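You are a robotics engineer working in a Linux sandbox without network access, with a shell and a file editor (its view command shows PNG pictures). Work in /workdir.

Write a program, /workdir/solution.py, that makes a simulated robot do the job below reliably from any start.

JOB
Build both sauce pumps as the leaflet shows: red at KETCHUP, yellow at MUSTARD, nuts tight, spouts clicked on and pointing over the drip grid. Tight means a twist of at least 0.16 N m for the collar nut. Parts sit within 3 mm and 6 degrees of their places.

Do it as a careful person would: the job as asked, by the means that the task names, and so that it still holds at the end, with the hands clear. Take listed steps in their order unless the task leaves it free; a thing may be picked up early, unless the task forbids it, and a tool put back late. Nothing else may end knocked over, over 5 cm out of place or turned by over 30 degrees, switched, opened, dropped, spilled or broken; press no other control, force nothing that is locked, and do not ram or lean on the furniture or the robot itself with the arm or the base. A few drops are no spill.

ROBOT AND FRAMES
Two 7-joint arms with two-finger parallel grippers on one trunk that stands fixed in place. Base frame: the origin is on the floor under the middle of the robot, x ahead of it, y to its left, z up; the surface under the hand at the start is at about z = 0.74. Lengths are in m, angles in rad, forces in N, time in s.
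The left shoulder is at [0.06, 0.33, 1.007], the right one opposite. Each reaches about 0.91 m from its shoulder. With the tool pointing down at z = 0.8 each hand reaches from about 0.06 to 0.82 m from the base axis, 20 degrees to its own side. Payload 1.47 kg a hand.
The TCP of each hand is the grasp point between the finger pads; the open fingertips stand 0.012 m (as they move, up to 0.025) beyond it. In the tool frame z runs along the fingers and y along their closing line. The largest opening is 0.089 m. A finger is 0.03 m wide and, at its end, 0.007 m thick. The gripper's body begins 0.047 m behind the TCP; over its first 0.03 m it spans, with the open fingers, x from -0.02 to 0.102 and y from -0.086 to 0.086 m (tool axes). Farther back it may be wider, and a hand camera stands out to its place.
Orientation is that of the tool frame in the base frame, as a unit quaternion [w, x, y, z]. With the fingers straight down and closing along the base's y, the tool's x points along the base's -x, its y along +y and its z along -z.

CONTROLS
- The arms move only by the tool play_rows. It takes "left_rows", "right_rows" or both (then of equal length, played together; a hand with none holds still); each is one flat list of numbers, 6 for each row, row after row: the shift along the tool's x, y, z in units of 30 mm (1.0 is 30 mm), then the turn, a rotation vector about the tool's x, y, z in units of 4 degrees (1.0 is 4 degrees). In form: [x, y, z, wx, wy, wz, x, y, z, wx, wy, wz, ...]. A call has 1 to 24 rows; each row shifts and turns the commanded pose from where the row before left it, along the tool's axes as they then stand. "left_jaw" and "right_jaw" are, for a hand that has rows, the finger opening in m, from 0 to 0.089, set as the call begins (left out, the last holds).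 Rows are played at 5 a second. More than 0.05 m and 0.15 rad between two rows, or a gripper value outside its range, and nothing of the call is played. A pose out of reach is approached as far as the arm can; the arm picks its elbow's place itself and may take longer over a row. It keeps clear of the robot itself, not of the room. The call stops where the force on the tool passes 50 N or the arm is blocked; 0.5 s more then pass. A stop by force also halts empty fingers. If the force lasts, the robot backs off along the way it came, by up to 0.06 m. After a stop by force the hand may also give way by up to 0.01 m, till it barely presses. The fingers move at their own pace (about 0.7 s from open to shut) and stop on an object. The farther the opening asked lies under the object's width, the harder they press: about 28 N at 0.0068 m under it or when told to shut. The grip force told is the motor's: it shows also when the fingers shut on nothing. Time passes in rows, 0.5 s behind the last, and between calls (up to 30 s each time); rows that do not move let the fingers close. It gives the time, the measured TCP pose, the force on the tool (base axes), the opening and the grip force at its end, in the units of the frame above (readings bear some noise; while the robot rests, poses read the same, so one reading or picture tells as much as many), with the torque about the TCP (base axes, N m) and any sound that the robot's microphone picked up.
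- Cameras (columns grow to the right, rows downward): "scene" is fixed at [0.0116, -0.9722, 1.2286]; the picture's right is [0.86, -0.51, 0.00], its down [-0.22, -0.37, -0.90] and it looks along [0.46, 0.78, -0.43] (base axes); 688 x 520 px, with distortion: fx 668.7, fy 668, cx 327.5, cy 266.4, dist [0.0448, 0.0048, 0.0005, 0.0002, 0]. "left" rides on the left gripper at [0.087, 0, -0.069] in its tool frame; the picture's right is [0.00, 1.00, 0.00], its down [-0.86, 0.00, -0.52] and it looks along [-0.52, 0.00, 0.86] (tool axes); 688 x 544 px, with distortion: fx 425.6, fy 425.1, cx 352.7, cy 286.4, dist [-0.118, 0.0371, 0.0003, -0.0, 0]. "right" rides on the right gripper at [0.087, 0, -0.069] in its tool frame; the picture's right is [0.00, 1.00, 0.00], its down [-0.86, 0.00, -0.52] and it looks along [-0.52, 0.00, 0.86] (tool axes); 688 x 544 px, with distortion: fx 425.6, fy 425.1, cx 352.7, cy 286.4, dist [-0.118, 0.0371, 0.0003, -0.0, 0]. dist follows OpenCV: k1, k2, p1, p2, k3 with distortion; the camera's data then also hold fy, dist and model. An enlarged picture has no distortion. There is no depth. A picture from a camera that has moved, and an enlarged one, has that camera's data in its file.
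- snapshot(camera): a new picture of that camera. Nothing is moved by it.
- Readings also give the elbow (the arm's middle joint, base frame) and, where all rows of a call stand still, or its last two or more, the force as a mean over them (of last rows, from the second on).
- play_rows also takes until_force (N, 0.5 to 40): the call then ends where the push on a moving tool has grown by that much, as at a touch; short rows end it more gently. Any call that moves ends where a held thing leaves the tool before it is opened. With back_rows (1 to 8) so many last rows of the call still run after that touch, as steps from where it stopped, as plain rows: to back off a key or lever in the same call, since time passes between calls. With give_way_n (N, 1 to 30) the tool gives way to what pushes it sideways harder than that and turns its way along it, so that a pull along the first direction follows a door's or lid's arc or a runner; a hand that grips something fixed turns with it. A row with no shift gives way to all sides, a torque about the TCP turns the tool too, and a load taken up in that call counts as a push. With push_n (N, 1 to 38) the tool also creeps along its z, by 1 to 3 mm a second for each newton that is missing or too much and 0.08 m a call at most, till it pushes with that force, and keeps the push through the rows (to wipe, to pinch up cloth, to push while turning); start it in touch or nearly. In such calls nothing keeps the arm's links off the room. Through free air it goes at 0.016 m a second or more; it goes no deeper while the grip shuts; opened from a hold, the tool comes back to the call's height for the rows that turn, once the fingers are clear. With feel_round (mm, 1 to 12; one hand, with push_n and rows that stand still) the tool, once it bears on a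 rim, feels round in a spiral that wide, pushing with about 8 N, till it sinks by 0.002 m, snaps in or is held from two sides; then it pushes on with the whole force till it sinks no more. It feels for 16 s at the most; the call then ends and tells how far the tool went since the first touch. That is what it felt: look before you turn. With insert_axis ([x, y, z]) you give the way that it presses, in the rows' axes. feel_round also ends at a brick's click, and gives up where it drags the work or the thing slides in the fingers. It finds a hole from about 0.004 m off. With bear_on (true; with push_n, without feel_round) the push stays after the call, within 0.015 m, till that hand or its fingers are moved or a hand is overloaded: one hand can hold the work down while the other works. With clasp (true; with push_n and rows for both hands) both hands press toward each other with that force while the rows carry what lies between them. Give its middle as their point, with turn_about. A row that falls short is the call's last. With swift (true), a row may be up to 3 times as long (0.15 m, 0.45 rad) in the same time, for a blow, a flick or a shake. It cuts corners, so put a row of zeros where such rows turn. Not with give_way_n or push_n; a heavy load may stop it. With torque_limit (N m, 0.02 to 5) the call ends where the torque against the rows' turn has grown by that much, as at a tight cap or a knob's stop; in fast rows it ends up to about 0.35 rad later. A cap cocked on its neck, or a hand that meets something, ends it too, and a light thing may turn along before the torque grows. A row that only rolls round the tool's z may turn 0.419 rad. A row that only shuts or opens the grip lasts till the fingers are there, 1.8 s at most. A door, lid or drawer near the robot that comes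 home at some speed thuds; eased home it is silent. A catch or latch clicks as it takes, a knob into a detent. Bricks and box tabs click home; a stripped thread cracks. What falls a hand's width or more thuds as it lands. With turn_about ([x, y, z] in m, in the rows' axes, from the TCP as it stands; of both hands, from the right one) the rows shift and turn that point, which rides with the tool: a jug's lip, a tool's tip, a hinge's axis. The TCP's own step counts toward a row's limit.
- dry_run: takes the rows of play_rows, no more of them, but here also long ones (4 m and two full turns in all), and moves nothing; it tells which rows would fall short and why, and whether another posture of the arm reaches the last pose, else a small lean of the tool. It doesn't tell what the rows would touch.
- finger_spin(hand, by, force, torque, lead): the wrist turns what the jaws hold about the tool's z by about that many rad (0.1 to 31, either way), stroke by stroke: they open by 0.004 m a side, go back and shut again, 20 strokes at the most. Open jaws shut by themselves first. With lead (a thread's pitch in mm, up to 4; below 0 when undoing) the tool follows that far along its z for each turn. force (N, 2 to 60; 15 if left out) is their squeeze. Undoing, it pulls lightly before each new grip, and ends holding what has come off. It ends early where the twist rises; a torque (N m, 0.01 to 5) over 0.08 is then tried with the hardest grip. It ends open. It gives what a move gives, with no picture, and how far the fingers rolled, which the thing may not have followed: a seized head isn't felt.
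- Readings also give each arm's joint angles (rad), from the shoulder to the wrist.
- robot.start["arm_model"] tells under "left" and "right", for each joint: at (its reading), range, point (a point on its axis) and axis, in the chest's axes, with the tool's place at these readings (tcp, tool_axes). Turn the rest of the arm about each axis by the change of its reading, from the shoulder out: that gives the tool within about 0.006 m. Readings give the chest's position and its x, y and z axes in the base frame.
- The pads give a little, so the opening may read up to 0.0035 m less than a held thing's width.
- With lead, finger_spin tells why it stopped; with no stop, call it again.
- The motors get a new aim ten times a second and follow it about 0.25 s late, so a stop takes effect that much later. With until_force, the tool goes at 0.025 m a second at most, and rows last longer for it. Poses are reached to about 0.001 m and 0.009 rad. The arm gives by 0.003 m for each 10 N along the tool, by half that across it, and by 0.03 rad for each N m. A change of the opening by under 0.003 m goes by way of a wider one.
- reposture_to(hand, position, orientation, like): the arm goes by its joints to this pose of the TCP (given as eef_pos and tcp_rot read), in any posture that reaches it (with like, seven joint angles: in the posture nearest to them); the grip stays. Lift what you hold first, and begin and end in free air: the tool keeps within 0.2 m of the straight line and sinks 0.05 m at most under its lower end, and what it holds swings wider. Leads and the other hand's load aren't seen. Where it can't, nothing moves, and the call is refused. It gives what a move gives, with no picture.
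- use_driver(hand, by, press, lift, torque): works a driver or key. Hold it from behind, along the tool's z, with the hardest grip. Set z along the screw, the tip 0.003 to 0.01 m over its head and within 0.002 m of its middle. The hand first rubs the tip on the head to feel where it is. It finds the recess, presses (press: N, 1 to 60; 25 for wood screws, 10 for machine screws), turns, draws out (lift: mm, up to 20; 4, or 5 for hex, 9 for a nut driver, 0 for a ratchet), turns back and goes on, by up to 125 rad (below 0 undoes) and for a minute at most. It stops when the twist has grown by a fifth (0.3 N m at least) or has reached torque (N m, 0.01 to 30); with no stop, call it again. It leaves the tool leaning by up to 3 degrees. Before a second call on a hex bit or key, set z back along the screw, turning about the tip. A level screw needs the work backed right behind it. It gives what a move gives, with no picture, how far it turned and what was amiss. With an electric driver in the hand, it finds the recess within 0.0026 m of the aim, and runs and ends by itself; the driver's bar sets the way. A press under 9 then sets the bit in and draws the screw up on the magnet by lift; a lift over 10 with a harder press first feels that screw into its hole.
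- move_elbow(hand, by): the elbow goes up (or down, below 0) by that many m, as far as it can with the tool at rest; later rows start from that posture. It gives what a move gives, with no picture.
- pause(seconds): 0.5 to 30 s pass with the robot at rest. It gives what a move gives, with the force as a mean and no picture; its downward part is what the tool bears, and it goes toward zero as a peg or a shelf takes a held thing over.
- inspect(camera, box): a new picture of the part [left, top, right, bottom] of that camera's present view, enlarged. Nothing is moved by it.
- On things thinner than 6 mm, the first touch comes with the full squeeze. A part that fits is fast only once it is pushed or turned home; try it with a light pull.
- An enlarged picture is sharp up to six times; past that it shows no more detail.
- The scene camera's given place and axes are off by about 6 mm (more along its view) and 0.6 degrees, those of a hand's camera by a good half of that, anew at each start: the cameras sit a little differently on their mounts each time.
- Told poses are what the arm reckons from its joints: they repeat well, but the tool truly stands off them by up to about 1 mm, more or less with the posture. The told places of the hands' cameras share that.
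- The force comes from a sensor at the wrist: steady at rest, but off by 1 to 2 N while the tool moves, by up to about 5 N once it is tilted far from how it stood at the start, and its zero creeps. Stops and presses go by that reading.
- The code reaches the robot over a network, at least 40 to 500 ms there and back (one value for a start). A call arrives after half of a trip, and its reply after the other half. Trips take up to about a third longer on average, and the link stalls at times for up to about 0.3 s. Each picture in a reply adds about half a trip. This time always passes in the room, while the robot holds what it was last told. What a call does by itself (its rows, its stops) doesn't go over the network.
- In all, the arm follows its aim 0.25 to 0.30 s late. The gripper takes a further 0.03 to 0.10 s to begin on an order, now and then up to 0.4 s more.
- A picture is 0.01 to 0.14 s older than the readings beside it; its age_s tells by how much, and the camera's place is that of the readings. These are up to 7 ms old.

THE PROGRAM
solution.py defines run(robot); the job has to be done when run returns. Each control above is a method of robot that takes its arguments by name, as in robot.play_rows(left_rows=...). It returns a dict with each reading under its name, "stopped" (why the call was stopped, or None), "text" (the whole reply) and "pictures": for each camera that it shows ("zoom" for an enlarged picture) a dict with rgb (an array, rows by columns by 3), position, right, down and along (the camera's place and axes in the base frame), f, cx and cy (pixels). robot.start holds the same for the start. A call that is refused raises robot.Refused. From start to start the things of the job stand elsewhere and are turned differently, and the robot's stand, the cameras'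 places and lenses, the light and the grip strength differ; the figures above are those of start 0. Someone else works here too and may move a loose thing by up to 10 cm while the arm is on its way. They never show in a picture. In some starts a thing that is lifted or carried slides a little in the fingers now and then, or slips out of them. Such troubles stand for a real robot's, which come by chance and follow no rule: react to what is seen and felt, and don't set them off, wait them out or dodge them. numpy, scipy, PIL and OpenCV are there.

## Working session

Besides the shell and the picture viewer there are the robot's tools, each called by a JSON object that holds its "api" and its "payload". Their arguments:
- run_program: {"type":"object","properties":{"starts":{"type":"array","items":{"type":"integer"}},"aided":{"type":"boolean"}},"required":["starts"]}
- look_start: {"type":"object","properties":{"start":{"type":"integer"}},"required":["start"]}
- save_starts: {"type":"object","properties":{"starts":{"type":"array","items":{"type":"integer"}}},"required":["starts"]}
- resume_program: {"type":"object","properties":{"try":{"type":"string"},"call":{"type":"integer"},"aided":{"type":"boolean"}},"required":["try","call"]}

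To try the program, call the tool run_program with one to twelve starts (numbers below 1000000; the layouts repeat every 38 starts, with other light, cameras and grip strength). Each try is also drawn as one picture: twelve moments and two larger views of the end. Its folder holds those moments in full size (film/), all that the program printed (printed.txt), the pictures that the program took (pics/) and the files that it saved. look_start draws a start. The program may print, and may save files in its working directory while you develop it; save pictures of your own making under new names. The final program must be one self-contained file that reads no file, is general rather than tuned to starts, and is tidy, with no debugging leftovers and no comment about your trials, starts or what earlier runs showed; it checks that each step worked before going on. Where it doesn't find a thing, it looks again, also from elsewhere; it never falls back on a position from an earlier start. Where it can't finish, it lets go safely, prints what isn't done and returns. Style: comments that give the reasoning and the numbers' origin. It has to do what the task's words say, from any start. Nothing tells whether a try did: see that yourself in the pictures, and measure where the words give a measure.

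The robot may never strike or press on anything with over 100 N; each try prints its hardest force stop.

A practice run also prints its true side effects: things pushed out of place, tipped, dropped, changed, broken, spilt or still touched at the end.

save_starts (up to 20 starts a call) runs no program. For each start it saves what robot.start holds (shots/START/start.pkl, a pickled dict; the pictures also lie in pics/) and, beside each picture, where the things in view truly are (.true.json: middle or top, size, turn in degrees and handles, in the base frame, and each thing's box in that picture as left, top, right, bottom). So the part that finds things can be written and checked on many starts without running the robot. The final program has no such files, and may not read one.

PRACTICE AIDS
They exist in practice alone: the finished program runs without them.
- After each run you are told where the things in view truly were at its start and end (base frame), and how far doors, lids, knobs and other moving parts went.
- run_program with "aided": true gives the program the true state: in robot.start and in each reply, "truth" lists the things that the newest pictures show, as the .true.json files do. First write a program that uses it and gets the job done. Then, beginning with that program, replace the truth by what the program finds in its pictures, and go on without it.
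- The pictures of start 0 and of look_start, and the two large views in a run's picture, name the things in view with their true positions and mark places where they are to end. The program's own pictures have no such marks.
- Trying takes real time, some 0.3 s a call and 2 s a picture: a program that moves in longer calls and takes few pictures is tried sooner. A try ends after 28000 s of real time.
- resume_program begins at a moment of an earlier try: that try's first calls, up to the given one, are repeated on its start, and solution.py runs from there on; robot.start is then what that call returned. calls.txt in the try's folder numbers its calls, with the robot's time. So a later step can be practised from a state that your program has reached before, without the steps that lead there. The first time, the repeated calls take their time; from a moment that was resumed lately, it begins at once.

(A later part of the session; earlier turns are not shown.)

```bash
cd /workdir && ls && wc -l src/*.py && cat dev/x3.py && cat dev/mk.sh
```

```text
__pycache__
dev
log.txt
mont.py
pics
runs
shots
solution.py
src
src_bak_0330
start0
tmp.png
v
   142 src/a_base.py
   170 src/b_shapes.py
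   189 src/c_vision.py
   117 src/d_plan.py
   236 src/e1_bench.py
   136 src/e2_fallen.py
   223 src/f_hand.py
   241 src/g_planner.py
   295 src/h_work.py
   482 src/i_job.py
  2231 total

def toss(self, kind, chance, tilt):
    for thing in self.loose(kind):
        route = self.planner.route(thing, Place(thing.pose), None, 0.3)
        if route: break
    else: return
    measure, memorise = self.measure, self.memorise
    self.measure = lambda *a: True; self.memorise = lambda *a: 0
    try: self.pick(thing, route)
    finally: self.measure, self.memorise = measure, memorise
    hand = route.hand; room = self.planner.room(hand, route.opening)
    for _ in range(300):
        s = chance.uniform(0.1, 1.0); p = thing.pose.p + s * (self.stand.pose.p - thing.pose.p) + chance.normal(0, 0.03, 3) * [1, 1, 0]
        R = turn(tilt * level(chance.uniform(0, 6.3))) @ aim(hand.bearing(p) + chance.uniform(-1.5, 1.5))
        poses = [Pose(np.r_[p[:2], z], R) for z in np.arange(0.77, 1.0, 0.01)]
        goal = next((g for g in poses if room(g) > 0.025), None)
        if goal and hand.reaches(goal) and hand.posture(goal) is not None and p[0] > 0.42: break
    self.go(hand, goal)
    log('DROP', thing, hand.pose @ hand.hold)
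    p = (hand.pose @ hand.hold).p; hand.thing = None
    hand.follow([], min(route.opening + 0.015, 0.089), still=3)
    hand.move(hand.target.shifted(0.12 * UP))
    return kind, p

def build(self):
    self.take_stock(); self.read_labels()
    seed = int(self.stand.pose.p[0] * 1e3); chance = np.random.default_rng(seed)
    def attempt(f, *a):
        try: return f(*a)
        except Setback as s:
            log('SETBACK', s)
            try: self.empty_hands()
            except Setback as s: log('SETBACK', s)
    kinds = ['cylinder', 'spring', 'plunger', 'nut', 'ring', 'spout', 'lid', 'ball']
    chosen = [kinds[i] for i in chance.permutation(8)[:5]]
    lost = [attempt(toss, self, k, chance, {'nut': 1.15, 'ring': 1.15, 'spout': 1.1, 'lid': 1.2}.get(k, 0.45)) for k in chosen]
    SEEN = {}
    views = []
    call = Hand.call
    def spy(h, *a, **k):
        r = call(h, *a, **k)
        for t in TRUTH: SEEN[t['name'], tuple(np.round(t['centre'], 2))] = t
        return r
    Hand.call = spy
    for hand in sorted(self.hands, key=self.parked.count): views += self.survey(hand)
    Hand.call = call
    log('SEARCH', [v.number for v in views]); note(what='search', seen=list(SEEN.values())); checkpoint(self)
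    for kind, p in filter(None, lost):
        T = [t for t in SEEN.values() if {'lid': 'pump lid', 'ring': 'portion'}.get(kind, kind) in t['name'] and t['centre'][2] > 0.7 and all(np.linalg.norm(o.middle - t['centre']) > 0.012 for o in self.bench.all(kind))]
        log('LOST', kind, [(t['centre'], t['tilt']) for t in T])
        place = np.array(T[0]['centre']) if T else p + 0.015 * UP * 0
        if not T: place[2] = 0.76
        attempt(self.examine, kind, place + chance.normal(0, 0.005, 3) * [1, 1, 0])
    for _ in range(8):
        fallen = [t for t in self.bench.all(*RIGHTING) if t.fallen]
        for thing in fallen:
            if rescue := self.planner.rescue(thing):
                attempt(self.stand_up, thing, rescue); break
            log('NO RESCUE', thing, thing.pose)
        else: break
    log('LEFT', [(str(t), t.pose) for t in self.bench.all(*RIGHTING) if t.fallen], self.bench.missing())
Job.build = build
#!/bin/bash
# mk.sh [resume-state-path] [experiment-file] | final
cd /workdir
if [ "$1" = final ]; then cat src/*.py | grep -v '#DBG$' > solution.py
else cat src/*.py $2 > solution.py; [ -n "$1" ] && sed -i "s|^RESUME = None|RESUME = '/workdir/$1'|" solution.py; fi
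python3 -m py_compile solution.py && wc -l solution.py
```

```bash
cd /workdir && cat src/a_base.py src/b_shapes.py src/c_vision.py
```

```text
"""Builds the two sauce pumps in the leaflet's order.

The hand cameras survey the table and are calibrated on a jar.  Every part is then
measured from close by, gripped where the hand has room, measured again in the fingers
and lowered onto its measured seat under a force guard.  A last look checks the seat.
Lengths are in metres, save in the tables of shapes and grips, which are in millimetres.
"""
from collections import Counter, namedtuple
from copy import copy
from itertools import islice, product

import cv2
import numpy as np
from scipy.fft import fft2, ifft2
from scipy.ndimage import gaussian_filter1d
from scipy.optimize import least_squares
from scipy.spatial.transform import Rotation
import pickle, time, traceback  #DBG
LOG = open('log.txt', 'w')  #DBG
np.set_printoptions(precision=4, suppress=True, linewidth=220)  #DBG
def log(*a): print(*a, file=LOG, flush=True)  #DBG
CALLS, TRUTH, SHOTS, T0 = [0], [], [], time.time()  #DBG
def trace(H, control, arguments, r):  #DBG
    CALLS[0] += 1  #DBG
    if 'truth' in r: TRUTH[:] = r['truth']  #DBG
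    more = [l[:110] for l in r['text'].split('\n') if l and not l.startswith(('left_', 'right_', 'chest', 't:')) and 'joints allow' not in l and 'picture' not in l]  #DBG
    opts = {k: (len(v) // 6 if k.endswith('rows') else np.round(v, 4).tolist()) for k, v in arguments.items() if k not in ('hand', 'position', 'orientation', 'like', 'camera', 'box', 'seconds', 'insert_axis')}  #DBG
    if control not in ('pause', 'snapshot', 'inspect') or more: log(f"    c{CALLS[0]} {r['t']:.1f} {H.side[0]} {control[:4]}", ' '.join(f"{k.split('_')[-1]}={v}" for k, v in opts.items()), H.pose, f'w{H.width*1e3:.1f} f', H.force.round(1), f'mz{H.moment[2]:.2f} q3={H.joints[2]:.1f} q7={H.joints[6]:.1f}', *more)  #DBG
def keep(H, view, picture):  #DBG
    view.number = CALLS[0]; SHOTS.append(dict(call=CALLS[0], side=H.side, mount=H.mount.copy(), tool=(H.pose.p, H.pose.R, H.width), truth=list(TRUTH)))  #DBG
    pickle.dump(SHOTS, open('shots.pkl', 'wb'))  #DBG
def note(**k):  #DBG
    SHOTS[-1].update({a: (b.p, b.R) if isinstance(b, Pose) else b for a, b in k.items()}); pickle.dump(SHOTS, open('shots.pkl', 'wb'))  #DBG
def versus(thing, pose=None):  #DBG
    pose = pose or thing.pose; c = pose @ ((thing.shape.corners.min(0) + thing.shape.corners.max(0)) / 2)  #DBG
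    T = [t for t in TRUTH if {'lid': 'pump lid', 'ring': 'portion'}.get(thing.kind, thing.kind) in t['name']]  #DBG
    if not T: return ''  #DBG
    t = min(T, key=lambda t: np.linalg.norm(t['centre'] - c))  #DBG
    return f"TRUTH {((t['centre'] - c) * 1e3).round(1)} y{t['yaw']:.0f} t{t.get('tilt', 0):.0f}"  #DBG

LENIENT = False  #DBG
def truth_off(thing, pose):  #DBG
    c = pose @ ((thing.shape.corners.min(0) + thing.shape.corners.max(0)) / 2)  #DBG
    T = [t['centre'] - c for t in TRUTH if {'lid': 'pump lid', 'ring': 'portion'}.get(thing.kind, thing.kind) in t['name']]  #DBG
    return min(T, key=np.linalg.norm) if T else None  #DBG
MM = 0.001
UP = np.array([0.0, 0.0, 1.0])
TABLE = 0.740               # the table's top, from the task
TRAY_FLOOR = TABLE + 0.004  # the trays are 4 mm thick


class Setback(Exception):
    """A step did not work; the hand is free to try it again."""


class Refusal(Setback):
    """The robot would not make a move."""


class Slip(Setback):
    """A part left the fingers."""


# ---------------------------------------------------------------- geometry

def turn(vector):
    return cv2.Rodrigues(np.asarray(vector, float))[0]


def rotvec(R):
    return Rotation.from_matrix(R).as_rotvec()


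def wrap(angle):
    return (angle + np.pi) % (2 * np.pi) - np.pi


def unit(v):
    return v / (np.linalg.norm(v, axis=-1, keepdims=True) + 1e-12)


def level(angle):
    """The horizontal unit vector (or vectors) of a compass angle."""
    return np.stack([np.cos(angle), np.sin(angle), np.zeros_like(angle)], -1)


def compass(v):
    return np.arctan2(v[1], v[0])


def apart(a, b):
    """Distance as seen from above."""
    return np.linalg.norm((a - b)[..., :2], axis=-1)


def lattice(xs, ys, zs):
    return np.stack(np.meshgrid(xs, ys, zs, indexing='ij'), -1).reshape(-1, 3)


def spread(half, step):
    """Evenly spaced numbers from -half to half, 0 among them."""
    n = int(np.ceil(half / step))
    return np.arange(-n, n + 1) * step


def aim(heading, tilt=0.0):
    """Tool axes with the camera's side toward heading and the fingers leaning that way by
    tilt.  The closing line stays level, so the pads stay upright at any tilt."""
    c, s = np.cos(tilt), np.sin(tilt)
    return turn(heading * UP) @ np.array([[c, 0, s], [0, -1, 0], [s, 0, -c]])


class Pose:
    """Position p and axes R of a frame.  pose @ x maps a pose or points out of that frame."""

    def __init__(self, p=(0, 0, 0), R=np.eye(3)):
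        self.p, self.R = np.array(p, float), R

    def __matmul__(self, other):
        if isinstance(other, Pose):
            return Pose(self @ other.p, self.R @ other.R)
        return np.asarray(other) @ self.R.T + self.p

    def inverse(self):
        return Pose(-self.R.T @ self.p, self.R.T)

    def shifted(self, by):
        return Pose(self.p + by, self.R)

    def at_height(self, z):
        return Pose([self.p[0], self.p[1], z], self.R)

    def turned(self, vector, about):
        R = turn(vector)
        return Pose(about + R @ (self.p - about), R @ self.R)

    @property
    def yaw(self):
        return compass(self.R[:, 0])

    def __repr__(self): return f'[{self.p[0]*1e3:.1f} {self.p[1]*1e3:.1f} {self.p[2]*1e3:.1f} y{np.degrees(self.yaw):.1f} t{np.degrees(np.arccos(min(1,abs(self.R[2,2])))):.1f}]'  #DBG


# ---------------------------------------------------------------- shapes

class Solid:
    """A block, or a drum about its own z, given by its middle's pose and its half sizes."""

    def __init__(self, pose, half, is_round):
        self.pose, self.half, self.is_round = pose, np.array(half, float), is_round

    def corners(self, margin=0.0):
        a, b, c = self.half + margin
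        if not self.is_round:
            return self.pose @ lattice([-a, a], [-b, b], [-c, c])
        rim = a * level(np.arange(16) * np.pi / 8)
        return self.pose @ np.r_[rim - c * UP, rim + c * UP]

    def cloud(self):
        """Points on its surface, about 12 mm apart."""
        points = lattice(*[np.linspace(-h, h, int(h / 0.006) + 2) for h in self.half])
        points = points[(np.abs(points) >= self.half - 1e-9).any(1)]
        if self.is_round:
            points[:, :2] *= self.half[0] / np.maximum(np.hypot(points[:, :1], points[:, 1:2]), self.half[0])
        return self.pose @ points

    def hides(self, points, eye):
        """Whether the lines of sight cross the solid, shrunk so that it spares its own edges."""
        P = self.pose.inverse() @ points
        d = self.pose.inverse() @ eye - P + 1e-12
        half = self.half - 0.0005
        ends = np.sort([(-half - P) / d, (half - P) / d], axis=0)
        first, last = np.maximum(ends[0].max(1), 0), ends[1].min(1)
        if self.is_round:
            dd, pd, pp = ((u[:, :2] * v[:, :2]).sum(1) for u, v in ((d, d), (P, d), (P, P)))
            root = np.sqrt(np.maximum(pd * pd - dd * (pp - half[0] ** 2), 0))
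            first, last = np.maximum(first, (-pd - root) / dd), np.minimum(last, (-pd + root) / dd)
        return first < last

    def flanks(self, eye):
        """The two lines along which a drum's side meets its background."""
        r, _, c = self.half
        local = self.pose.inverse() @ eye
        opening = np.arccos(r / max(np.hypot(local[0], local[1]), r))
        feet = r * level(compass(local) + np.array([-opening, opening]))
        return np.concatenate([line(self.pose @ (f - c * UP) / MM, self.pose @ (f + c * UP) / MM) for f in feet])


def drum(radius, low, high, x=0.0, y=0.0):
    middle = np.array([x, y, (low + high) / 2])
    return Solid(Pose(middle * MM), np.array([radius, radius, (high - low) / 2]) * MM, True)


def block(xs, ys, zs):
    spans = np.array([xs, ys, zs]) * MM
    return Solid(Pose(spans.mean(1)), np.ptp(spans, axis=1) / 2, False)


def pipe(radius, start, end, height):
    """A drum that lies along x."""
    middle = np.array([(start + end) / 2, 0, height]) * MM
    return Solid(Pose(middle, turn([0, np.pi / 2, 0])), np.array([radius, radius, (end - start) / 2]) * MM, True)


# An edge is an array of rows [point, direction], about 1.2 mm apart on small parts.

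def line(a, b):
    a, b = np.array(a) * MM, np.array(b) * MM
    n = int(np.clip(np.linalg.norm(b - a) / 0.0015, 3, 50))
    return np.c_[a + np.outer((np.arange(n) + 0.5) / n, b - a), np.tile(unit(b - a), (n, 1))]


def circle(radius, height, x=0.0, y=0.0):
    n = int(np.clip(2 * np.pi * radius / 1.2, 32, 120))
    out = level(np.arange(n) * 2 * np.pi / n)
    return np.c_[(radius * out + [x, y, height]) * MM, np.cross(UP, out)]


def frame(xs, ys, height, corner=0.0):
    """A level rectangle, less its rounded corners."""
    (x0, x1), (y0, y1) = xs, ys
    return np.concatenate([line((x0 + corner, y, height), (x1 - corner, y, height)) for y in ys]
                          + [line((x, y0 + corner, height), (x, y1 - corner, height)) for x in xs])


class Shape:
    """A thing in its own frame: origin under the middle of its foot, z up when it stands.
    flanks are the drums whose sides show as edges; colour is what the points of skin show."""

    def __init__(self, solids, edges, flanks=(), colour=None, skin=()):
        self.solids, self.edges, self.flanks = solids, edges, flanks
        self.colour, self.skin = colour, skin
        self.corners = np.concatenate([s.corners() for s in solids])
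        self.cloud = np.concatenate([s.cloud() for s in solids])
        self.middle = (self.corners.min(0) + self.corners.max(0)) / 2
        self.reach = np.linalg.norm(self.corners - self.middle, axis=1).max()
        self.height = self.corners[:, 2].max()
        self.radius = solids[0].half[0] if solids[0].is_round else solids[0].half[:2].min()

    def visible(self, rows, eye):
        return rows[~np.any([s.hides(rows[:, :3], eye) for s in self.solids], axis=0)]

    def outline(self, pose, eye):
        """The edges that show from the eye, in the base frame."""
        eye = pose.inverse() @ eye
        rows = self.visible(np.concatenate(self.edges + [s.flanks(eye) for s in self.flanks]), eye)
        return np.c_[pose @ rows[:, :3], rows[:, 3:] @ pose.R.T]


class MirrorBall(Shape):
    def outline(self, pose, eye):
        """Its rim is faint, as it mirrors the table; the mirrored horizon is its strong edge."""
        middle = pose @ (self.radius * UP)
        sight = unit(eye - middle)
        round_about = level(np.arange(40) * np.pi / 20)
        rim = unit(round_about - np.outer(round_about @ sight, sight))
        horizon = unit(round_about + sight)
        return np.concatenate([np.c_[middle + self.radius * n, unit(np.roll(n, -1, 0) - np.roll(n, 1, 0))]
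                               for n in (rim, horizon)])


# Sizes were measured in enlarged pictures and by the gripper's opening.
WELL_X, WELL_Y, RECESS_Y = 60, 30, -59.5  # in the stand, whose front is toward its -y
SLAT_PITCH = 14


def tray(side):
    """A tray with its row of holders, which runs either way (side 1 or -1), or bare (0)."""
    holders = [(19.5, 16, 85), (15.5, 16, 28), (7.3, 16, -30), (7.6, 11, -85)] if side else []
    rims = ([block((-130, 130), (k * 166.5, k * 170), (0, 14.5)) for k in (-1, 1)]
            + [block((k * 126.5, k * 130), (-170, 170), (0, 14.5)) for k in (-1, 1)]
            + [drum(9, 0, 14.5, x, y) for x in (-128, 128) for y in (-168, 168)])  # the rounded corners
    return Shape(rims + [drum(r, 4, h, side * x, 10) for r, h, x in holders],
                 [frame((-129.7, 129.7), (-169.2, 169.2), 14, 18)] + [circle(r, h, side * x, 10)[::3] for r, h, x in holders],
                 colour='teal', skin=[frame((-120, 120), (-160, 160), 4)])


SHAPES = {
    'tray': tray(0),
    'stand': Shape([block((-122, 122), (-30, 92), (0, 65.6)), block((-122, 122), (-92, -30), (0, 8)),
                    block((-90, 90), (-92, -89), (8, 14.5))]
                   + [block((k * 87, k * 90), (-92, -30), (8, 14.5)) for k in (-1, 1)],
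                   [circle(47.5, 65.6, -WELL_X, WELL_Y), circle(47.5, 65.6, WELL_X, WELL_Y),
                    frame((-122, 122), (-30, 92), 65.6), frame((-122, 122), (-92, 92), 8),
                    frame((-87, 87), (-89, 0), 14.5), frame((-90, 90), (-92, 0), 14.5)]),
    'grid': Shape([block((-85, 85), (-27.3, 27.3), (0, 16))],
                  [frame((-84.6, 84.6), (-26.9, 26.9), height, 7) for height in (1.2, 17.5)]
                  + [frame((-82.5, 82.5), (-25.3, 25.3), 17.5, 4)]
                  + [line((x + side, -18, 15.7), (x + side, 18, 15.7))[::2]
                     for x in np.arange(-5, 6) * SLAT_PITCH for side in (-1.6, 1.6)],
                  colour='dark', skin=[frame((-77, 77), (-15, 15), 16)]),
    'jar': Shape([drum(46.4, 0, 100)], [circle(46.45, 100), circle(43.85, 100)], [drum(46.5, 5, 98)],
                 'sauce', [circle(45.1, 100), circle(46.4, 70)]),
    'lid': Shape([drum(47.5, 7, 10), drum(22.8, 10, 22), drum(42, 0, 7)],
                 [circle(47.4, 10), circle(22.3, 22), circle(16.8, 22)], colour='pale', skin=[circle(36, 10)]),
    'cylinder': Shape([drum(21, 93, 97.7), drum(15.4, 1, 93), drum(16, 98, 110.4)],
                      [circle(15, 112), circle(13.5, 112), circle(12.5, 110.5), circle(16, 110), circle(21, 97.3),
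                       circle(15.4, 1.5)], [drum(15.5, 2, 93)],
                      'pale', [circle(18.5, 98), circle(15, 50)]),
    'ball': MirrorBall([drum(8, 0, 16)], [], colour='mirror', skin=[circle(3, 16)]),
    'spring': Shape([drum(11.3, 0, 54)], [circle(11.3, 54), circle(9.7, 54), circle(11.3, 1)], [drum(11.2, 2, 53)]),
    'plunger': Shape([drum(12, 0, 14), drum(6, 14, 100)],
                     [circle(4.8, 100), circle(6, 98.6), circle(6, 88), circle(12, 14)], [drum(6, 16, 98)],
                     'sauce', [circle(2.5, 100), circle(6, 94), circle(9.5, 14)]),
    'nut': Shape([drum(22, 0, 19)], [circle(21.5, 19), circle(7.3, 19), circle(21.9, 0.3)], colour='dark',
                 skin=[circle(14, 19), circle(22, 10)]),
    'ring': Shape([drum(11, 0, 14)], [circle(10.7, 14), circle(6.6, 14), circle(10.9, 0.3)], [drum(10.9, 1, 13)],
                  'blue', [circle(8.8, 14), circle(11, 7)]),
    'spout': Shape([drum(16.9, 0, 29.8), pipe(4.65, 15, 84, 20.25)], [circle(15, 30), circle(17, 28), circle(17, 0.3)],
                   [drum(17, 1, 27), pipe(4.65, 18, 78, 20.25)], 'sauce', [circle(9, 30), circle(17, 13)]),
}


# ---------------------------------------------------------------- pictures

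CAMERA = np.array([0.087, 0.0, -0.069])  # the hand camera's place in the tool frame
CAMERA_TILT = 0.545                      # the tool's tilt at which that camera looks straight down


def fingertip(width):
    """How far the fingertips stand beyond the TCP: they swing on 55 mm links, from 12 mm
    when open to 25 mm when shut."""
    return np.sqrt(0.055 ** 2 - (width / 2 - 0.0089) ** 2) - 0.0296


def finger_solids(width):
    """Both fingers in the tool frame; each thickens in steps from its 7 mm tip."""
    tip, half = fingertip(width) / MM, width / 2 / MM
    steps = ((0, 7, -12, 0), (0, 14, -42, -10), (0, 24, -60, -38), (5, 42, -75, -52))
    return [block((-15, 15), (side * (half + inner), side * (half + outer)), (tip + back, tip + front))
            for side in (-1, 1) for inner, outer, back, front in steps]


class View:
    """A picture with its camera.  mount corrects the camera's told pose, in its own axes."""

    def __init__(self, picture, mount):
        self.rgb = picture['rgb']
        # The table and the steel are grey, so their tint is the camera's colour cast.
        coarse = self.rgb[::8, ::8].reshape(-1, 3).astype(np.float32)
        grey = coarse[is_colour('pale', coarse) & (coarse.max(1) < 250)]
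        self.balance = np.median(grey.mean(1, keepdims=True) / grey, axis=0) if len(grey) > 200 else 1.0
        self.told = Pose(picture['position'], np.c_[picture['right'], picture['down'], picture['along']])
        self.focal = np.array([picture['f'], picture.get('fy', picture['f'])])
        self.centre = np.array([picture['cx'], picture['cy']])
        self.distortion = picture.get('dist', np.zeros(5))
        self.clear = np.full(self.rgb.shape[:2], 255, np.uint8)
        self.earlier = None  # a view from the same place, taken at the start
        self.remount(mount)

    def remount(self, mount):
        self.camera = self.told @ Pose(mount[:3], turn(mount[3:]))
        self.eye = self.camera.p

    def cover(self, solids, pose, margin=0.002):
        """Leave out the pixels behind these solids."""
        for solid in solids:
            pixels = self.project(pose @ solid.corners(margin)).round().astype(np.int32)
            cv2.fillConvexPoly(self.clear, cv2.convexHull(pixels), 0)

    def project(self, points):
        local = (points - self.eye) @ self.camera.R
        depth = np.maximum(local[..., 2], 0.002)
        x, y = local[..., 0] / depth, local[..., 1] / depth
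        r2 = np.minimum(x * x + y * y, 2.0)  # the lens model folds back far outside the picture
        k1, k2, p1, p2, _ = self.distortion
        gain = 1 + k1 * r2 + k2 * r2 * r2
        return np.stack([x * gain + 2 * p1 * x * y + p2 * (r2 + 2 * x * x),
                         y * gain + p1 * (r2 + 2 * y * y) + 2 * p2 * x * y], -1) * self.focal + self.centre

    def rays(self, pixels):
        lens = np.array([[self.focal[0], 0, self.centre[0]], [0, self.focal[1], self.centre[1]], [0, 0, 1]])
        xy = cv2.undistortPoints(np.array(pixels, float)[:, None], lens, np.array(self.distortion, float))[:, 0]
        return unit(np.c_[xy, np.ones(len(xy))]) @ self.camera.R.T

    def sample(self, pixels):
        """Colours at a 2-d array of pixels, and whether they are in clear view."""
        if pixels.size == 0:
            return np.zeros(pixels.shape[:2] + (3,)), np.zeros(pixels.shape[:2], bool)
        pixels = pixels.astype(np.float32)
        return (cv2.remap(self.rgb, pixels, None, cv2.INTER_LINEAR).astype(np.float32),
                cv2.remap(self.clear, pixels, None, cv2.INTER_LINEAR) > 250)

    def colours(self, points):
        rgb, clear = self.sample(self.project(points)[None])
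        return rgb[clear] * self.balance

    def pixel(self, point):
        """A pixel's size at that point."""
        return np.linalg.norm(point - self.eye) / self.focal[0]

    def across(self, edges):
        """Pixels of the edges' points, and the unit vectors across the edges there."""
        pixels = self.project(edges[:, :3])
        along = unit(self.project(edges[:, :3] + 1e-4 * edges[:, 3:]) - pixels)
        return pixels, np.c_[-along[:, 1], along[:, 0]]


def is_colour(name, rgb):
    """Classes wide enough for the cameras' colour casts and exposures."""
    if rgb.size == 0:
        return np.zeros(rgb.shape[:-1], bool)
    hsv = cv2.cvtColor(rgb.reshape(1, -1, 3).astype(np.float32), cv2.COLOR_RGB2HSV)
    hue, strength, value = np.moveaxis(hsv.reshape(rgb.shape), -1, 0)
    red = ((hue < 12) | (hue > 340)) & (strength > 0.42)
    yellow = (hue > 35) & (hue < 65) & (strength > 0.45)
    teal = (hue > 145) & (hue < 205) & (strength > 0.18)
    return {'red': red, 'yellow': yellow, 'sauce': red | yellow, 'teal': teal,
            'blue': (hue > 205) & (hue < 245) & (strength > 0.4),
            'dark': (value < 125) & ((strength < 0.3) | (value < 45)),
            'pale': (value > 100) & (strength < 0.25) & ~teal,
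            'mirror': (value > 60) & (strength < 0.45) & ~teal}[name]


def edge_field(rgb, clear):
    """Edge directions as doubled angles (two channels).  Every clear edge counts about 1,
    however strong; the grain, under 5 grey levels a pixel, counts little."""
    rgb = cv2.GaussianBlur(rgb, (0, 0), 0.7)
    down, right = cv2.Sobel(rgb, -1, 0, 1, scale=0.125), cv2.Sobel(rgb, -1, 1, 0, scale=0.125)
    dd, rr, dr = (cv2.transform(a * b, np.ones((1, 3))) for a, b in ((down, down), (right, right), (down, right)))
    weight = cv2.erode(clear.astype(np.uint8), np.ones((5, 5), np.uint8)) / (dd + rr + 25)
    return np.stack([(dd - rr) * weight, 2 * dr * weight], -1)


def doubled(down, right):
    return np.stack([down * down - right * right, 2 * down * right], -1)


def scan(views, shape, poses, shifts, step):
    """Of all these poses, each with all these shifts, the one whose outline fits best."""
    scores = np.zeros((len(poses), len(shifts)))
    for view in views:
        scale = min(1.0, view.pixel(poses[0].p) / (0.7 * step))  # edges as broad as the step
        small = [cv2.resize(a, None, fx=scale, fy=scale, interpolation=cv2.INTER_AREA) for a in (view.rgb, view.clear)]
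        field = edge_field(small[0].astype(np.float32), small[1] > 250)
        for score, pose in zip(scores, poses):
            edges = shape.outline(pose, view.eye)
            edges = edges[::len(edges) // 200 + 1]
            normal = view.across(edges)[1]
            pixels = (view.project(shifts[:, None] + edges[:, :3]) + 0.5) * scale - 0.5
            seen = cv2.remap(field, pixels.astype(np.float32), None, cv2.INTER_LINEAR)
            score += (seen * doubled(normal[:, 1], normal[:, 0])).sum(2).mean(1)
    i, j = np.unravel_index(scores.argmax(), scores.shape)
    return poses[i].shifted(shifts[j])


def find_edges(view, edges, span):
    """Search span pixels to both sides of each edge point for the picture's own edge.
    Gives its pixels, the normals, where one was found, and where the view is clear."""
    pixels, normal = view.across(edges)
    steps = np.arange(-span - 2.5, span + 2.6, 0.5)
    along = np.c_[normal[:, 1], -normal[:, 0]]
    strips = [view.sample((pixels + side * along)[:, None] + steps[:, None] * normal[:, None]) for side in (-1, 0, 1)]
    clear = np.all([s[1] for s in strips], axis=(0, 2))
    slope = 2 * np.linalg.norm(gaussian_filter1d(np.mean([s[0] for s in strips], 0), 1.4, axis=1, order=1), axis=2)
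    inner, at = slope[:, 1:-1], steps[1:-1]
    peak = (inner > slope[:, :-2]) & (inner >= slope[:, 2:]) & (np.abs(at) <= span) & (inner > 3.0)
    best = 1 + (peak * np.sqrt(inner) * np.exp(-(at / span) ** 2)).argmax(1)
    a, b, c = (slope[np.arange(len(slope)), best + k] for k in (-1, 0, 1))
    offset = np.clip(steps[best] + 0.25 * (a - c) / np.minimum(a - 2 * b + c, -1e-6), -span, span)
    return pixels + offset[:, None] * normal, normal, clear & peak.any(1), clear


def fit(views, shape, pose, leeway, pivot=None):
    """Refine a pose until its outline lies on the pictures' edges.  leeway says how far it
    may well be off: three shifts and three turns, in the frame pivot.  Gives the pose and,
    for each view, the share of the outline that was found within a pixel or 0.3 mm."""
    pivot = pivot or Pose(pose.p)
    local, x, firmness = pivot.inverse() @ pose, np.zeros(6), 1 / (np.array(leeway) + 1e-7) ** 2
    for span in (4, 3, 2, 2, 2):
        normal_matrix, pull, shares = np.diag(firmness), -firmness * x, []
        for view in views:
            edges = shape.outline(pose, view.eye)
            found, normal, hit, clear = find_edges(view, edges, span)
            points = edges[:, :3]
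            pixels = view.project(points)
            miss = ((found - pixels) * normal).sum(1)
            motions = list(pivot.R.T) + [np.cross(axis, points - pivot.p) for axis in pivot.R.T]
            J = np.stack([((view.project(points + 1e-5 * m) - pixels) * normal).sum(1) for m in motions], 1) / 1e-5
            weight = hit / (1 + (miss / (0.3 * span)) ** 2)
            normal_matrix, pull = normal_matrix + J.T @ (J * weight[:, None]), pull + J.T @ (weight * miss)
            close = np.abs(miss) < max(1, 0.0003 / view.pixel(points.mean(0)))
            shares.append((hit & close).sum() / max(clear.sum(), 0.5 * len(clear)))
        x = x + np.linalg.solve(normal_matrix, pull)
        pose = pivot @ Pose(x[:3], turn(x[3:])) @ local
    return pose, np.array(shares)



class Likeness:
    """The edges of a held part just where one picture showed them.  pose fits the shape to
    that picture; known is where the part was, and the frame in which they are kept."""

    def __init__(self, view, shape, pose, known):
        edges = shape.outline(pose, view.eye)
        found, _, hit, _ = find_edges(view, edges, 3)
        points = view.eye + view.rays(found) * np.linalg.norm(edges[:, :3] - view.eye, axis=1, keepdims=True)
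        self.rows = np.c_[known.inverse() @ points, edges[:, 3:] @ known.R][hit]

    def outline(self, pose, eye):
        return np.c_[pose @ self.rows[:, :3], self.rows[:, 3:] @ pose.R.T]
```

```bash
cd /workdir && cat src/d_plan.py src/e1_bench.py
```

```text
class Plan:
    """Many pictures laid onto level planes and merged: only what lies in a plane comes out
    sharp there.  Rows run along x and columns along y, from the corner low to high.  A plan
    of the news leaves out the edges that the earlier pictures show too."""

    def __init__(self, views, low, high, step, news=False):
        self.views, self.low, self.step, self.news = views, np.array(low[:2]), step, news
        self.size = [cv2.getOptimalDFTSize(int(n)) for n in (np.array(high[:2]) - self.low) / step]
        self.spectra = {}

    def point(self, cell, z=TABLE):
        return np.r_[self.low + np.array(cell) * self.step, z]

    def cell(self, points):
        return ((points[..., :2] - self.low) / self.step).round().astype(int)

    @staticmethod
    def laid_out(view, points):
        """A view's edge field on a lattice four times as fine as these points, and its weight:
        the steeper the view, the more.  Interpolating the projection is as exact, and faster."""
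        steep = np.exp(-(apart(points, view.eye) / 0.22) ** 2)
        fine = cv2.resize(np.dstack([view.project(points), steep]).astype(np.float32), None, fx=4, fy=4)
        rgb, clear = view.sample(fine[..., :2])
        return edge_field(rgb, clear).view(np.complex64)[..., 0], fine[..., 2] * clear

    def merged(self, z):
        """The views' mean edge field in a plane."""
        total, weights = np.zeros(self.size, np.complex64), np.full(self.size, 0.02, np.float32)
        for view in self.views:
            first = np.maximum(self.cell(view.eye - 0.33), 0)
            count = (np.minimum(self.cell(view.eye + 0.33), self.size) - first) // 4
            if count.min() < 2:
                continue
            xs, ys = (self.low[k] + (first[k] + 1.5 + 4 * np.arange(count[k])) * self.step for k in (0, 1))
            points = lattice(xs, ys, [z]).reshape(*count, 3)
            field, weight = self.laid_out(view, points)
            if self.news and view.earlier:
                known = (field * self.laid_out(view.earlier, points)[0].conj()).real / (np.abs(field) ** 2 + 1e-4)
                field *= np.clip(1 - 1.5 * known, 0, 1)
            window = np.s_[first[0]:first[0] + 4 * count[0], first[1]:first[1] + 4 * count[1]]
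            total[window] += field * weight
            weights[window] += weight
        return total / weights

    def spectrum(self, layer):
        """The Fourier transform of the merged edges in one of the planes, 4 mm apart."""
        if layer not in self.spectra:
            self.spectra[layer] = fft2(self.merged(TABLE + 0.002 + 0.004 * layer))
        return self.spectra[layer]

    def score(self, shape, pose, lifts=(0.0,)):
        """For each lift and every cell, how well the shape's outline from above fits there."""
        edges = shape.outline(pose, pose.p + 0.45 * UP)
        edges = edges[np.abs(edges[:, 5]) < 0.7]
        cells = (edges[:, :2] / self.step).round().astype(int)
        normals = doubled(edges[:, 4], -edges[:, 3]) @ [1, 1j]
        layers, totals = ((edges[:, 2] + lifts[0] - TABLE - 0.002) / 0.004).round(), [0] * len(lifts)
        for layer in np.unique(layers):
            template = np.zeros(self.size, np.complex64)
            np.add.at(template, tuple(cells[layers == layer].T), normals[layers == layer])
            template = fft2(template).conj()
            for i, lift in enumerate(lifts):
                totals[i] = totals[i] + self.spectrum(layer + round((lift - lifts[0]) / 0.004)) * template
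        return ifft2(np.array(totals)).real / len(edges)

    def peaks(self, score, count):
        """The cells of the highest local maxima."""
        cells = np.argwhere((score >= cv2.dilate(score, np.ones((15, 15), np.uint8))) & (score > 0.05))
        return cells[np.argsort(-score[tuple(cells.T)])[:count]]


def sight_jars(views):
    """Where single pictures show a jar of each colour best; good to about 8 mm."""
    shape, best = SHAPES['jar'], {}
    for view in views:
        plan = Plan([view], view.eye - 0.25, view.eye + 0.25, 0.0024)
        score, = plan.score(shape, Pose([0, 0, TABLE + 0.002]))
        for cell in plan.peaks(score, 3):
            pose = Pose(plan.point(cell, TABLE + 0.002))
            colour, merit = colour_of([view], shape, pose, 0.4), score[tuple(cell)] - apart(pose.p, view.eye)
            if colour and merit > best.get(colour, (0.1,))[0]:
                best[colour] = merit, pose
    log('jars', best)  #DBG
    return [pose for _, pose in best.values()]


def calibrate(near, far, jar):
    """The camera's true seat on the hand, from views of one jar.  The near views differ by
    a roll of the wrist alone; in the far ones the arm's own error of up to 1 mm is allowed for.
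    Gives the mount and the share of the jar's outline that it explains in the near views."""
    shape, sightings = SHAPES['jar'], []
    for view in near + far:
        shifts = lattice(spread(0.014, 0.002), spread(0.014, 0.002), spread(0.012, 0.004))
        pose = scan([view], shape, [jar], shifts, 0.002)
        pose = scan([view], shape, [pose], lattice(*[spread(0.002, 0.0005)] * 2, spread(0.004, 0.001)), 0.0005)
        pose, share = fit([view], shape, pose, [0.01, 0.01, 0.005, 0, 0, 0])
        edges = shape.outline(pose, view.eye)
        found, normal, hit, _ = find_edges(view, edges, 1.5)
        if share[0] > 0.5:
            sightings.append((view, edges[hit, :3] - pose.p + jar.p, found[hit], normal[hit]))
    if sum(s[0] in near for s in sightings) < len(near):
        return np.zeros(6), 0.0
    slack = np.repeat([0.00015 if s[0] in near else 0.0006 for s in sightings], 3)

    def misses(x):
        mount, foot, shifts = x[:6] * MM, np.r_[x[6:8], 0] * MM, x[8:] * MM
        out = []
        for (view, points, found, normal), shift in zip(sightings, shifts.reshape(-1, 3)):
            view.remount(mount)
            out.append(((view.project(points + foot + shift) - found) * normal).sum(1))
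        return np.concatenate(out + [mount / 0.006, shifts / slack])  # 6 mm and 6 mrad, as told

    best = least_squares(misses, np.zeros(8 + len(slack)))
    count = sum(len(s[1]) for s in sightings if s[0] in near)
    return best.x[:6] * MM, np.mean(np.abs(best.fun[:count]) < 1) * (np.abs(best.x[8:8 + 3 * len(near)]).max() < 1)


# ---------------------------------------------------------------- what stands where

WANTED = {'stand': 1, 'grid': 1, 'jar': 2, 'lid': 2, 'spout': 2, 'nut': 2, 'plunger': 2, 'ring': 2,
          'cylinder': 2, 'spring': 2, 'ball': 2}  # the plainest things first
# The turn after which a thing looks the same again; all others are round.
PERIOD = {'tray': np.pi, 'stand': 2 * np.pi, 'grid': np.pi, 'spout': 2 * np.pi}
ON_FLOOR = [0.01, 0.01, 0, 0, 0, 0.1]  # the leeway of a thing that rests on a level surface


class Thing:
    def __init__(self, kind, pose, colour=None, shape=None):
        self.kind, self.pose, self.colour = kind, pose, colour
        self.shape = shape or SHAPES[kind]
        self.pump = None     # the pump that it has been built into
        self.missed = False  # whether the last grip at it failed

    def __str__(self):
        return f'{self.colour} {self.kind}' if self.colour else self.kind

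    @property
    def middle(self):
        return self.pose @ self.shape.middle

    @property
    def fallen(self):
        return self.pose.R[2, 2] < np.cos(0.06)

    def columns(self, pose=None):
        """Its solids as upright columns with rounded outlines, rows of
        [x, y, yaw, half length, half width, rounding, top]."""
        pose, rows = pose or self.pose, []
        for solid in self.shape.solids:
            corners, own = pose @ solid.corners(), pose @ solid.pose
            if solid.is_round and abs(own.R[2, 2]) > 0.99:
                rows.append([*own.p[:2], 0, 0, 0, solid.half[0], corners[:, 2].max()])
            else:
                middle, size, angle = cv2.minAreaRect(corners[:, :2].astype(np.float32))
                rows.append([*middle, np.radians(angle), size[0] / 2, size[1] / 2, 0, corners[:, 2].max()])
        return np.array(rows)


def sideways(points, columns):
    """Distances from above between each point and each column; below 0 inside."""
    dx, dy = points[..., 0, None] - columns[:, 0], points[..., 1, None] - columns[:, 1]
    c, s = np.cos(columns[:, 2]), np.sin(columns[:, 2])
    a, b = np.abs(c * dx + s * dy) - columns[:, 3], np.abs(c * dy - s * dx) - columns[:, 4]
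    return np.hypot(np.maximum(a, 0), np.maximum(b, 0)) + np.minimum(np.maximum(a, b), 0) - columns[:, 5]


def gap(points, columns):
    """How near the points come to the columns, up to 30 mm."""
    middle = points.mean(0)
    columns = columns[(columns[:, 6] > points[:, 2].min() - 0.03)
                      & (sideways(middle, columns) < apart(points, middle).max() + 0.03)]
    points = points[points[:, 2] < columns[:, 6].max(initial=0) + 0.03]
    distances = np.hypot(np.maximum(sideways(points, columns), 0), np.maximum(points[:, 2:] - columns[:, 6], 0))
    return distances.min(initial=0.03)


def colour_of(views, shape, pose, share=0.5):
    """Which of the shape's colours its skin shows there; None if it shows none of them."""
    if shape.colour is None:
        return 'any'
    skin, best = np.concatenate(shape.skin), (share, None)
    for name in ('red', 'yellow') if shape.colour == 'sauce' else (shape.colour,):
        seen = [v.colours(pose @ shape.visible(skin, pose.inverse() @ v.eye)[:, :3]) for v in views]
        shares = sorted(is_colour(name, rgb).mean() for rgb in seen if len(rgb) > 5)
        if shares and np.mean(shares[-2:]) > best[0]:
            best = np.mean(shares[-2:]), name
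    return best[1]


def right_slat(views, pose):
    """The grid's edges fit nearly as well a slat or two off; in the right pose its skin is darkest."""
    skin = SHAPES['grid'].skin[0][:, :3]
    options = [pose.shifted(k * SLAT_PITCH * MM * pose.R[:, 0]) for k in (0, -1, 1, -2, 2)]
    return min(options, key=lambda p: np.concatenate([view.colours(p @ skin) for view in views]).mean())


def is_on_table(views, shape, pose):
    """Whether table or tray shows round about, not the room's floor or the robot's base."""
    reach = apart(pose @ shape.corners, pose.p).max() + 0.008
    around = np.r_[pose.p[:2], TABLE] + reach * level(np.arange(24) * np.pi / 12)
    rgb = np.concatenate([v.colours(around) for v in views[:2]])
    return (is_colour('pale', rgb) | is_colour('teal', rgb)).sum() > 0.4 * len(rgb)


def find_leaflet(views):
    """The leaflet as a staircase of blocks under the slanted plane that its print lies in."""
    sift, points = cv2.SIFT_create(1200), [np.zeros((0, 3))]
    marks = [(v, *sift.detectAndCompute(cv2.cvtColor(v.rgb, cv2.COLOR_RGB2GRAY), v.clear)) for v in views]
    for i, (a, keys_a, looks_a) in enumerate(marks):
        for b, keys_b, looks_b in marks[:i]:
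            if not 0.1 < apart(a.eye, b.eye) < 0.32 or min(len(keys_a), len(keys_b)) < 2:
                continue
            pairs = [m for m, n in cv2.BFMatcher().knnMatch(looks_a, looks_b, k=2) if m.distance < 0.75 * n.distance]
            if pairs:
                u, v = a.rays([keys_a[m.queryIdx].pt for m in pairs]), b.rays([keys_b[m.trainIdx].pt for m in pairs])
                normal = np.cross(u, v)
                depth = (np.cross(b.eye - a.eye, v) * normal).sum(1) / ((normal ** 2).sum(1) + 1e-12)
                meet = (np.abs(unit(normal) @ (b.eye - a.eye)) < 0.003) & (depth > 0.1) & (depth < 0.8)
                points.append((a.eye + depth[:, None] * u)[meet])
    points = np.concatenate(points)
    points = points[(points[:, 2] > TABLE + 0.02) & (np.abs(points[:, 1]) < 0.5)]
    chance, board = np.random.default_rng(0), points[:0]
    for a, b, c in chance.choice(points, (2000, 3)) if len(points) else ():
        normal = unit(np.cross(b - a, c - a))
        near = np.abs((points - a) @ normal) < 0.004
        if 0.25 < abs(normal[2]) < 0.85 and near.sum() > len(board):
            board = points[near]
    if len(board) < 25:
        return None
    normal = np.linalg.svd(board - board.mean(0), full_matrices=False)[2][2]
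    normal *= np.sign(normal[2])
    slope = np.hypot(normal[0], normal[1]) / normal[2]
    pose = Pose(board.mean(0), turn(compass(-normal) * UP))
    pose = Pose(pose @ [(TABLE - pose.p[2]) / slope, 0, TABLE - pose.p[2]], pose.R)
    local = pose.inverse() @ board / MM
    log('leaflet', len(points), len(board), pose, round(slope, 2), np.percentile(local, [0, 1, 99, 100], axis=0).round().T.tolist())  #DBG
    across = np.percentile(local[:, 1], [1, 99]) + [-25, 25]  # the print ends short of the board's sides
    tops = np.arange(20, 281, 20)                             # the board is about 270 mm high
    steps = [block(((top - 20) / slope - 5, 280 / slope + 40), across, (0, top)) for top in tops]
    return Thing('leaflet', pose, shape=Shape(steps, []))


class Bench:
    """All that is known to stand on the table."""

    def __init__(self, things=()):
        self.things = list(things)

    def all(self, *kinds):
        return [t for t in self.things if t.kind in kinds]

    def missing(self):
        return [kind for kind, count in WANTED.items() if len(self.all(kind)) < count]

    def columns(self, spare=()):
        return np.concatenate([np.zeros((0, 7))] + [t.columns() for t in self.things if t not in spare])

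    def floor(self, point):
        on_tray = any((np.abs(t.pose.inverse() @ point)[:2] < [0.127, 0.167]).all() for t in self.all('tray'))
        return TRAY_FLOOR if on_tray else TABLE

    def as_seen(self, thing, focus):
        """The thing's shape, cut down to its edges near a point and screened by its neighbours."""
        shape, inward = copy(thing.shape), thing.pose.inverse()
        shape.edges = [rows[apart(thing.pose @ rows[:, :3], focus) < 0.1] for rows in shape.edges]
        shape.solids = shape.solids + [Solid(inward @ t.pose @ s.pose, s.half, s.is_round)
                                       for t in self.things if t is not thing for s in t.shape.solids
                                       if apart(t.pose @ s.pose.p, focus) < 0.08 + s.half[:2].max()]
        return shape

    def is_taken(self, kind, pose):
        """Whether a known thing already fills the place."""
        if kind == 'tray':
            return any(apart(t.pose.p, pose.p) < 0.25 for t in self.all('tray'))
        middle = pose @ (SHAPES[kind].height / 2 * UP)
        return bool((sideways(middle, self.columns(spare=self.all('tray'))) < 0).any())

    def views_of(self, views, point, count=4):
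        """The views that show a point most steeply, with no known thing in front of it."""
        columns, showing = self.columns(spare=self.all('tray')), []
        for view in sorted(views, key=lambda v: apart(v.eye, point)):
            sight = point + np.linspace(0.02, 0.6, 40)[:, None] * (view.eye - point)
            if len(view.colours(point[None])) and not ((sideways(sight, columns) < 0) & (sight[:, 2:] < columns[:, 6])).any():
                showing.append(view)
            if len(showing) == count:
                break
        return showing

    def review(self, views):
        """Forget the loose parts that the views don't show standing where they were."""
        for thing in [t for t in self.all(*FALLEN) if not t.pump]:
            showing = self.views_of(views, thing.pose @ (thing.shape.height * UP))
            if thing.fallen or showing and fit(showing, thing.shape, thing.pose, [0.001, 0.001, 0, 0, 0, 0])[1].max() < 0.4:
                log('  forgot', thing, thing.pose, versus(thing))  #DBG
                self.things.remove(thing)

    def candidates(self, plan, kind):
        """The likeliest upright poses in the plan, with their scores."""
        shape, period = SHAPES[kind], PERIOD.get(kind, 0.0)
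        best, yaws = np.zeros(plan.size, np.float32), np.zeros(plan.size)
        # From one yaw to the next, the thing's far ends move by about four cells.
        count = max(1, int(period * apart(shape.corners, 0).max() / (4 * plan.step)))
        for yaw in np.arange(count) * period / count:
            score, = plan.score(shape, Pose([0, 0, TABLE + 0.002], turn(yaw * UP)))
            yaws[score > best] = yaw
            best = np.maximum(best, score)
        for cell in plan.peaks(best, 400):
            spot = plan.point(cell)
            yield Pose(spot, turn(yaws[tuple(cell)] * UP)).at_height(self.floor(spot)), best[tuple(cell)]

    def confirm(self, views, kind, pose):
        """Fit a candidate to the views.  Gives how well the two best of them agree, and the thing."""
        views = [] if self.is_taken(kind, pose) else self.views_of(views, pose @ (SHAPES[kind].height * UP))
        if len(views) < 2 or not colour_of(views, SHAPES[kind], pose, 0.25):
            return 0.0, None
        if SHAPES[kind].colour != 'sauce' and not is_on_table(views, SHAPES[kind], pose):
            return 0.0, None
        options = [(SHAPES[kind], pose)]
        if kind == 'tray':
            options = [(tray(side), pose.turned(a * UP, pose.p)) for side in (-1, 1) for a in (0, np.pi)]
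        if kind == 'ball' and (sideways(pose.p, self.columns()) < -0.003).any():  # on its cup, 5 mm higher
            options = [(SHAPES[kind], pose.shifted(0.005 * UP))]
        results = []
        for shape, start in options:
            yaws = spread(0.04, 0.02) if kind in PERIOD else [0.0]
            shifts = lattice(spread(0.003, 0.001), spread(0.003, 0.001), [0])
            start = scan(views[:3], shape, [start.turned(a * UP, start.p) for a in yaws], shifts, 0.001)
            fitted, shares = fit(views, shape, right_slat(views, start) if kind == 'grid' else start, ON_FLOOR)
            colour = colour_of(views, shape, fitted)
            thing = Thing(kind, fitted, colour if shape.colour == 'sauce' else None, shape)
            results.append((np.sort(shares)[-2:].mean() * bool(colour), thing))
        return max(results, key=lambda r: r[0])

    def detect(self, plan, kind, count):
        """Add up to count things of a kind, the clearest first.  Gives those added."""
        found, added = [], []
        for pose, score in self.candidates(plan, kind):
            agreement, thing = self.confirm(plan.views, kind, pose)
            if thing:
                found.append((agreement, score, thing))
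            clear = sum(f[0] > 0.66 for f in found)  # false ones stay under that
            if len(found) >= (count + 2 if clear >= count else 25) or score < 0.2:
                break
        found.sort(key=lambda f: -f[0] - f[1])
        log('  ', kind, ' '.join(f'{a:.2f}/{s:.2f}' for a, s, t in found[:count + 2]))  #DBG
        for agreement, score, thing in found:
            twin = thing.colour and any(t.colour == thing.colour for t in self.all(kind))
            if agreement > 0.45 and len(added) < count and not twin and not self.is_taken(kind, thing.pose):
                self.things.append(thing)
                added.append(thing)
        return added
```

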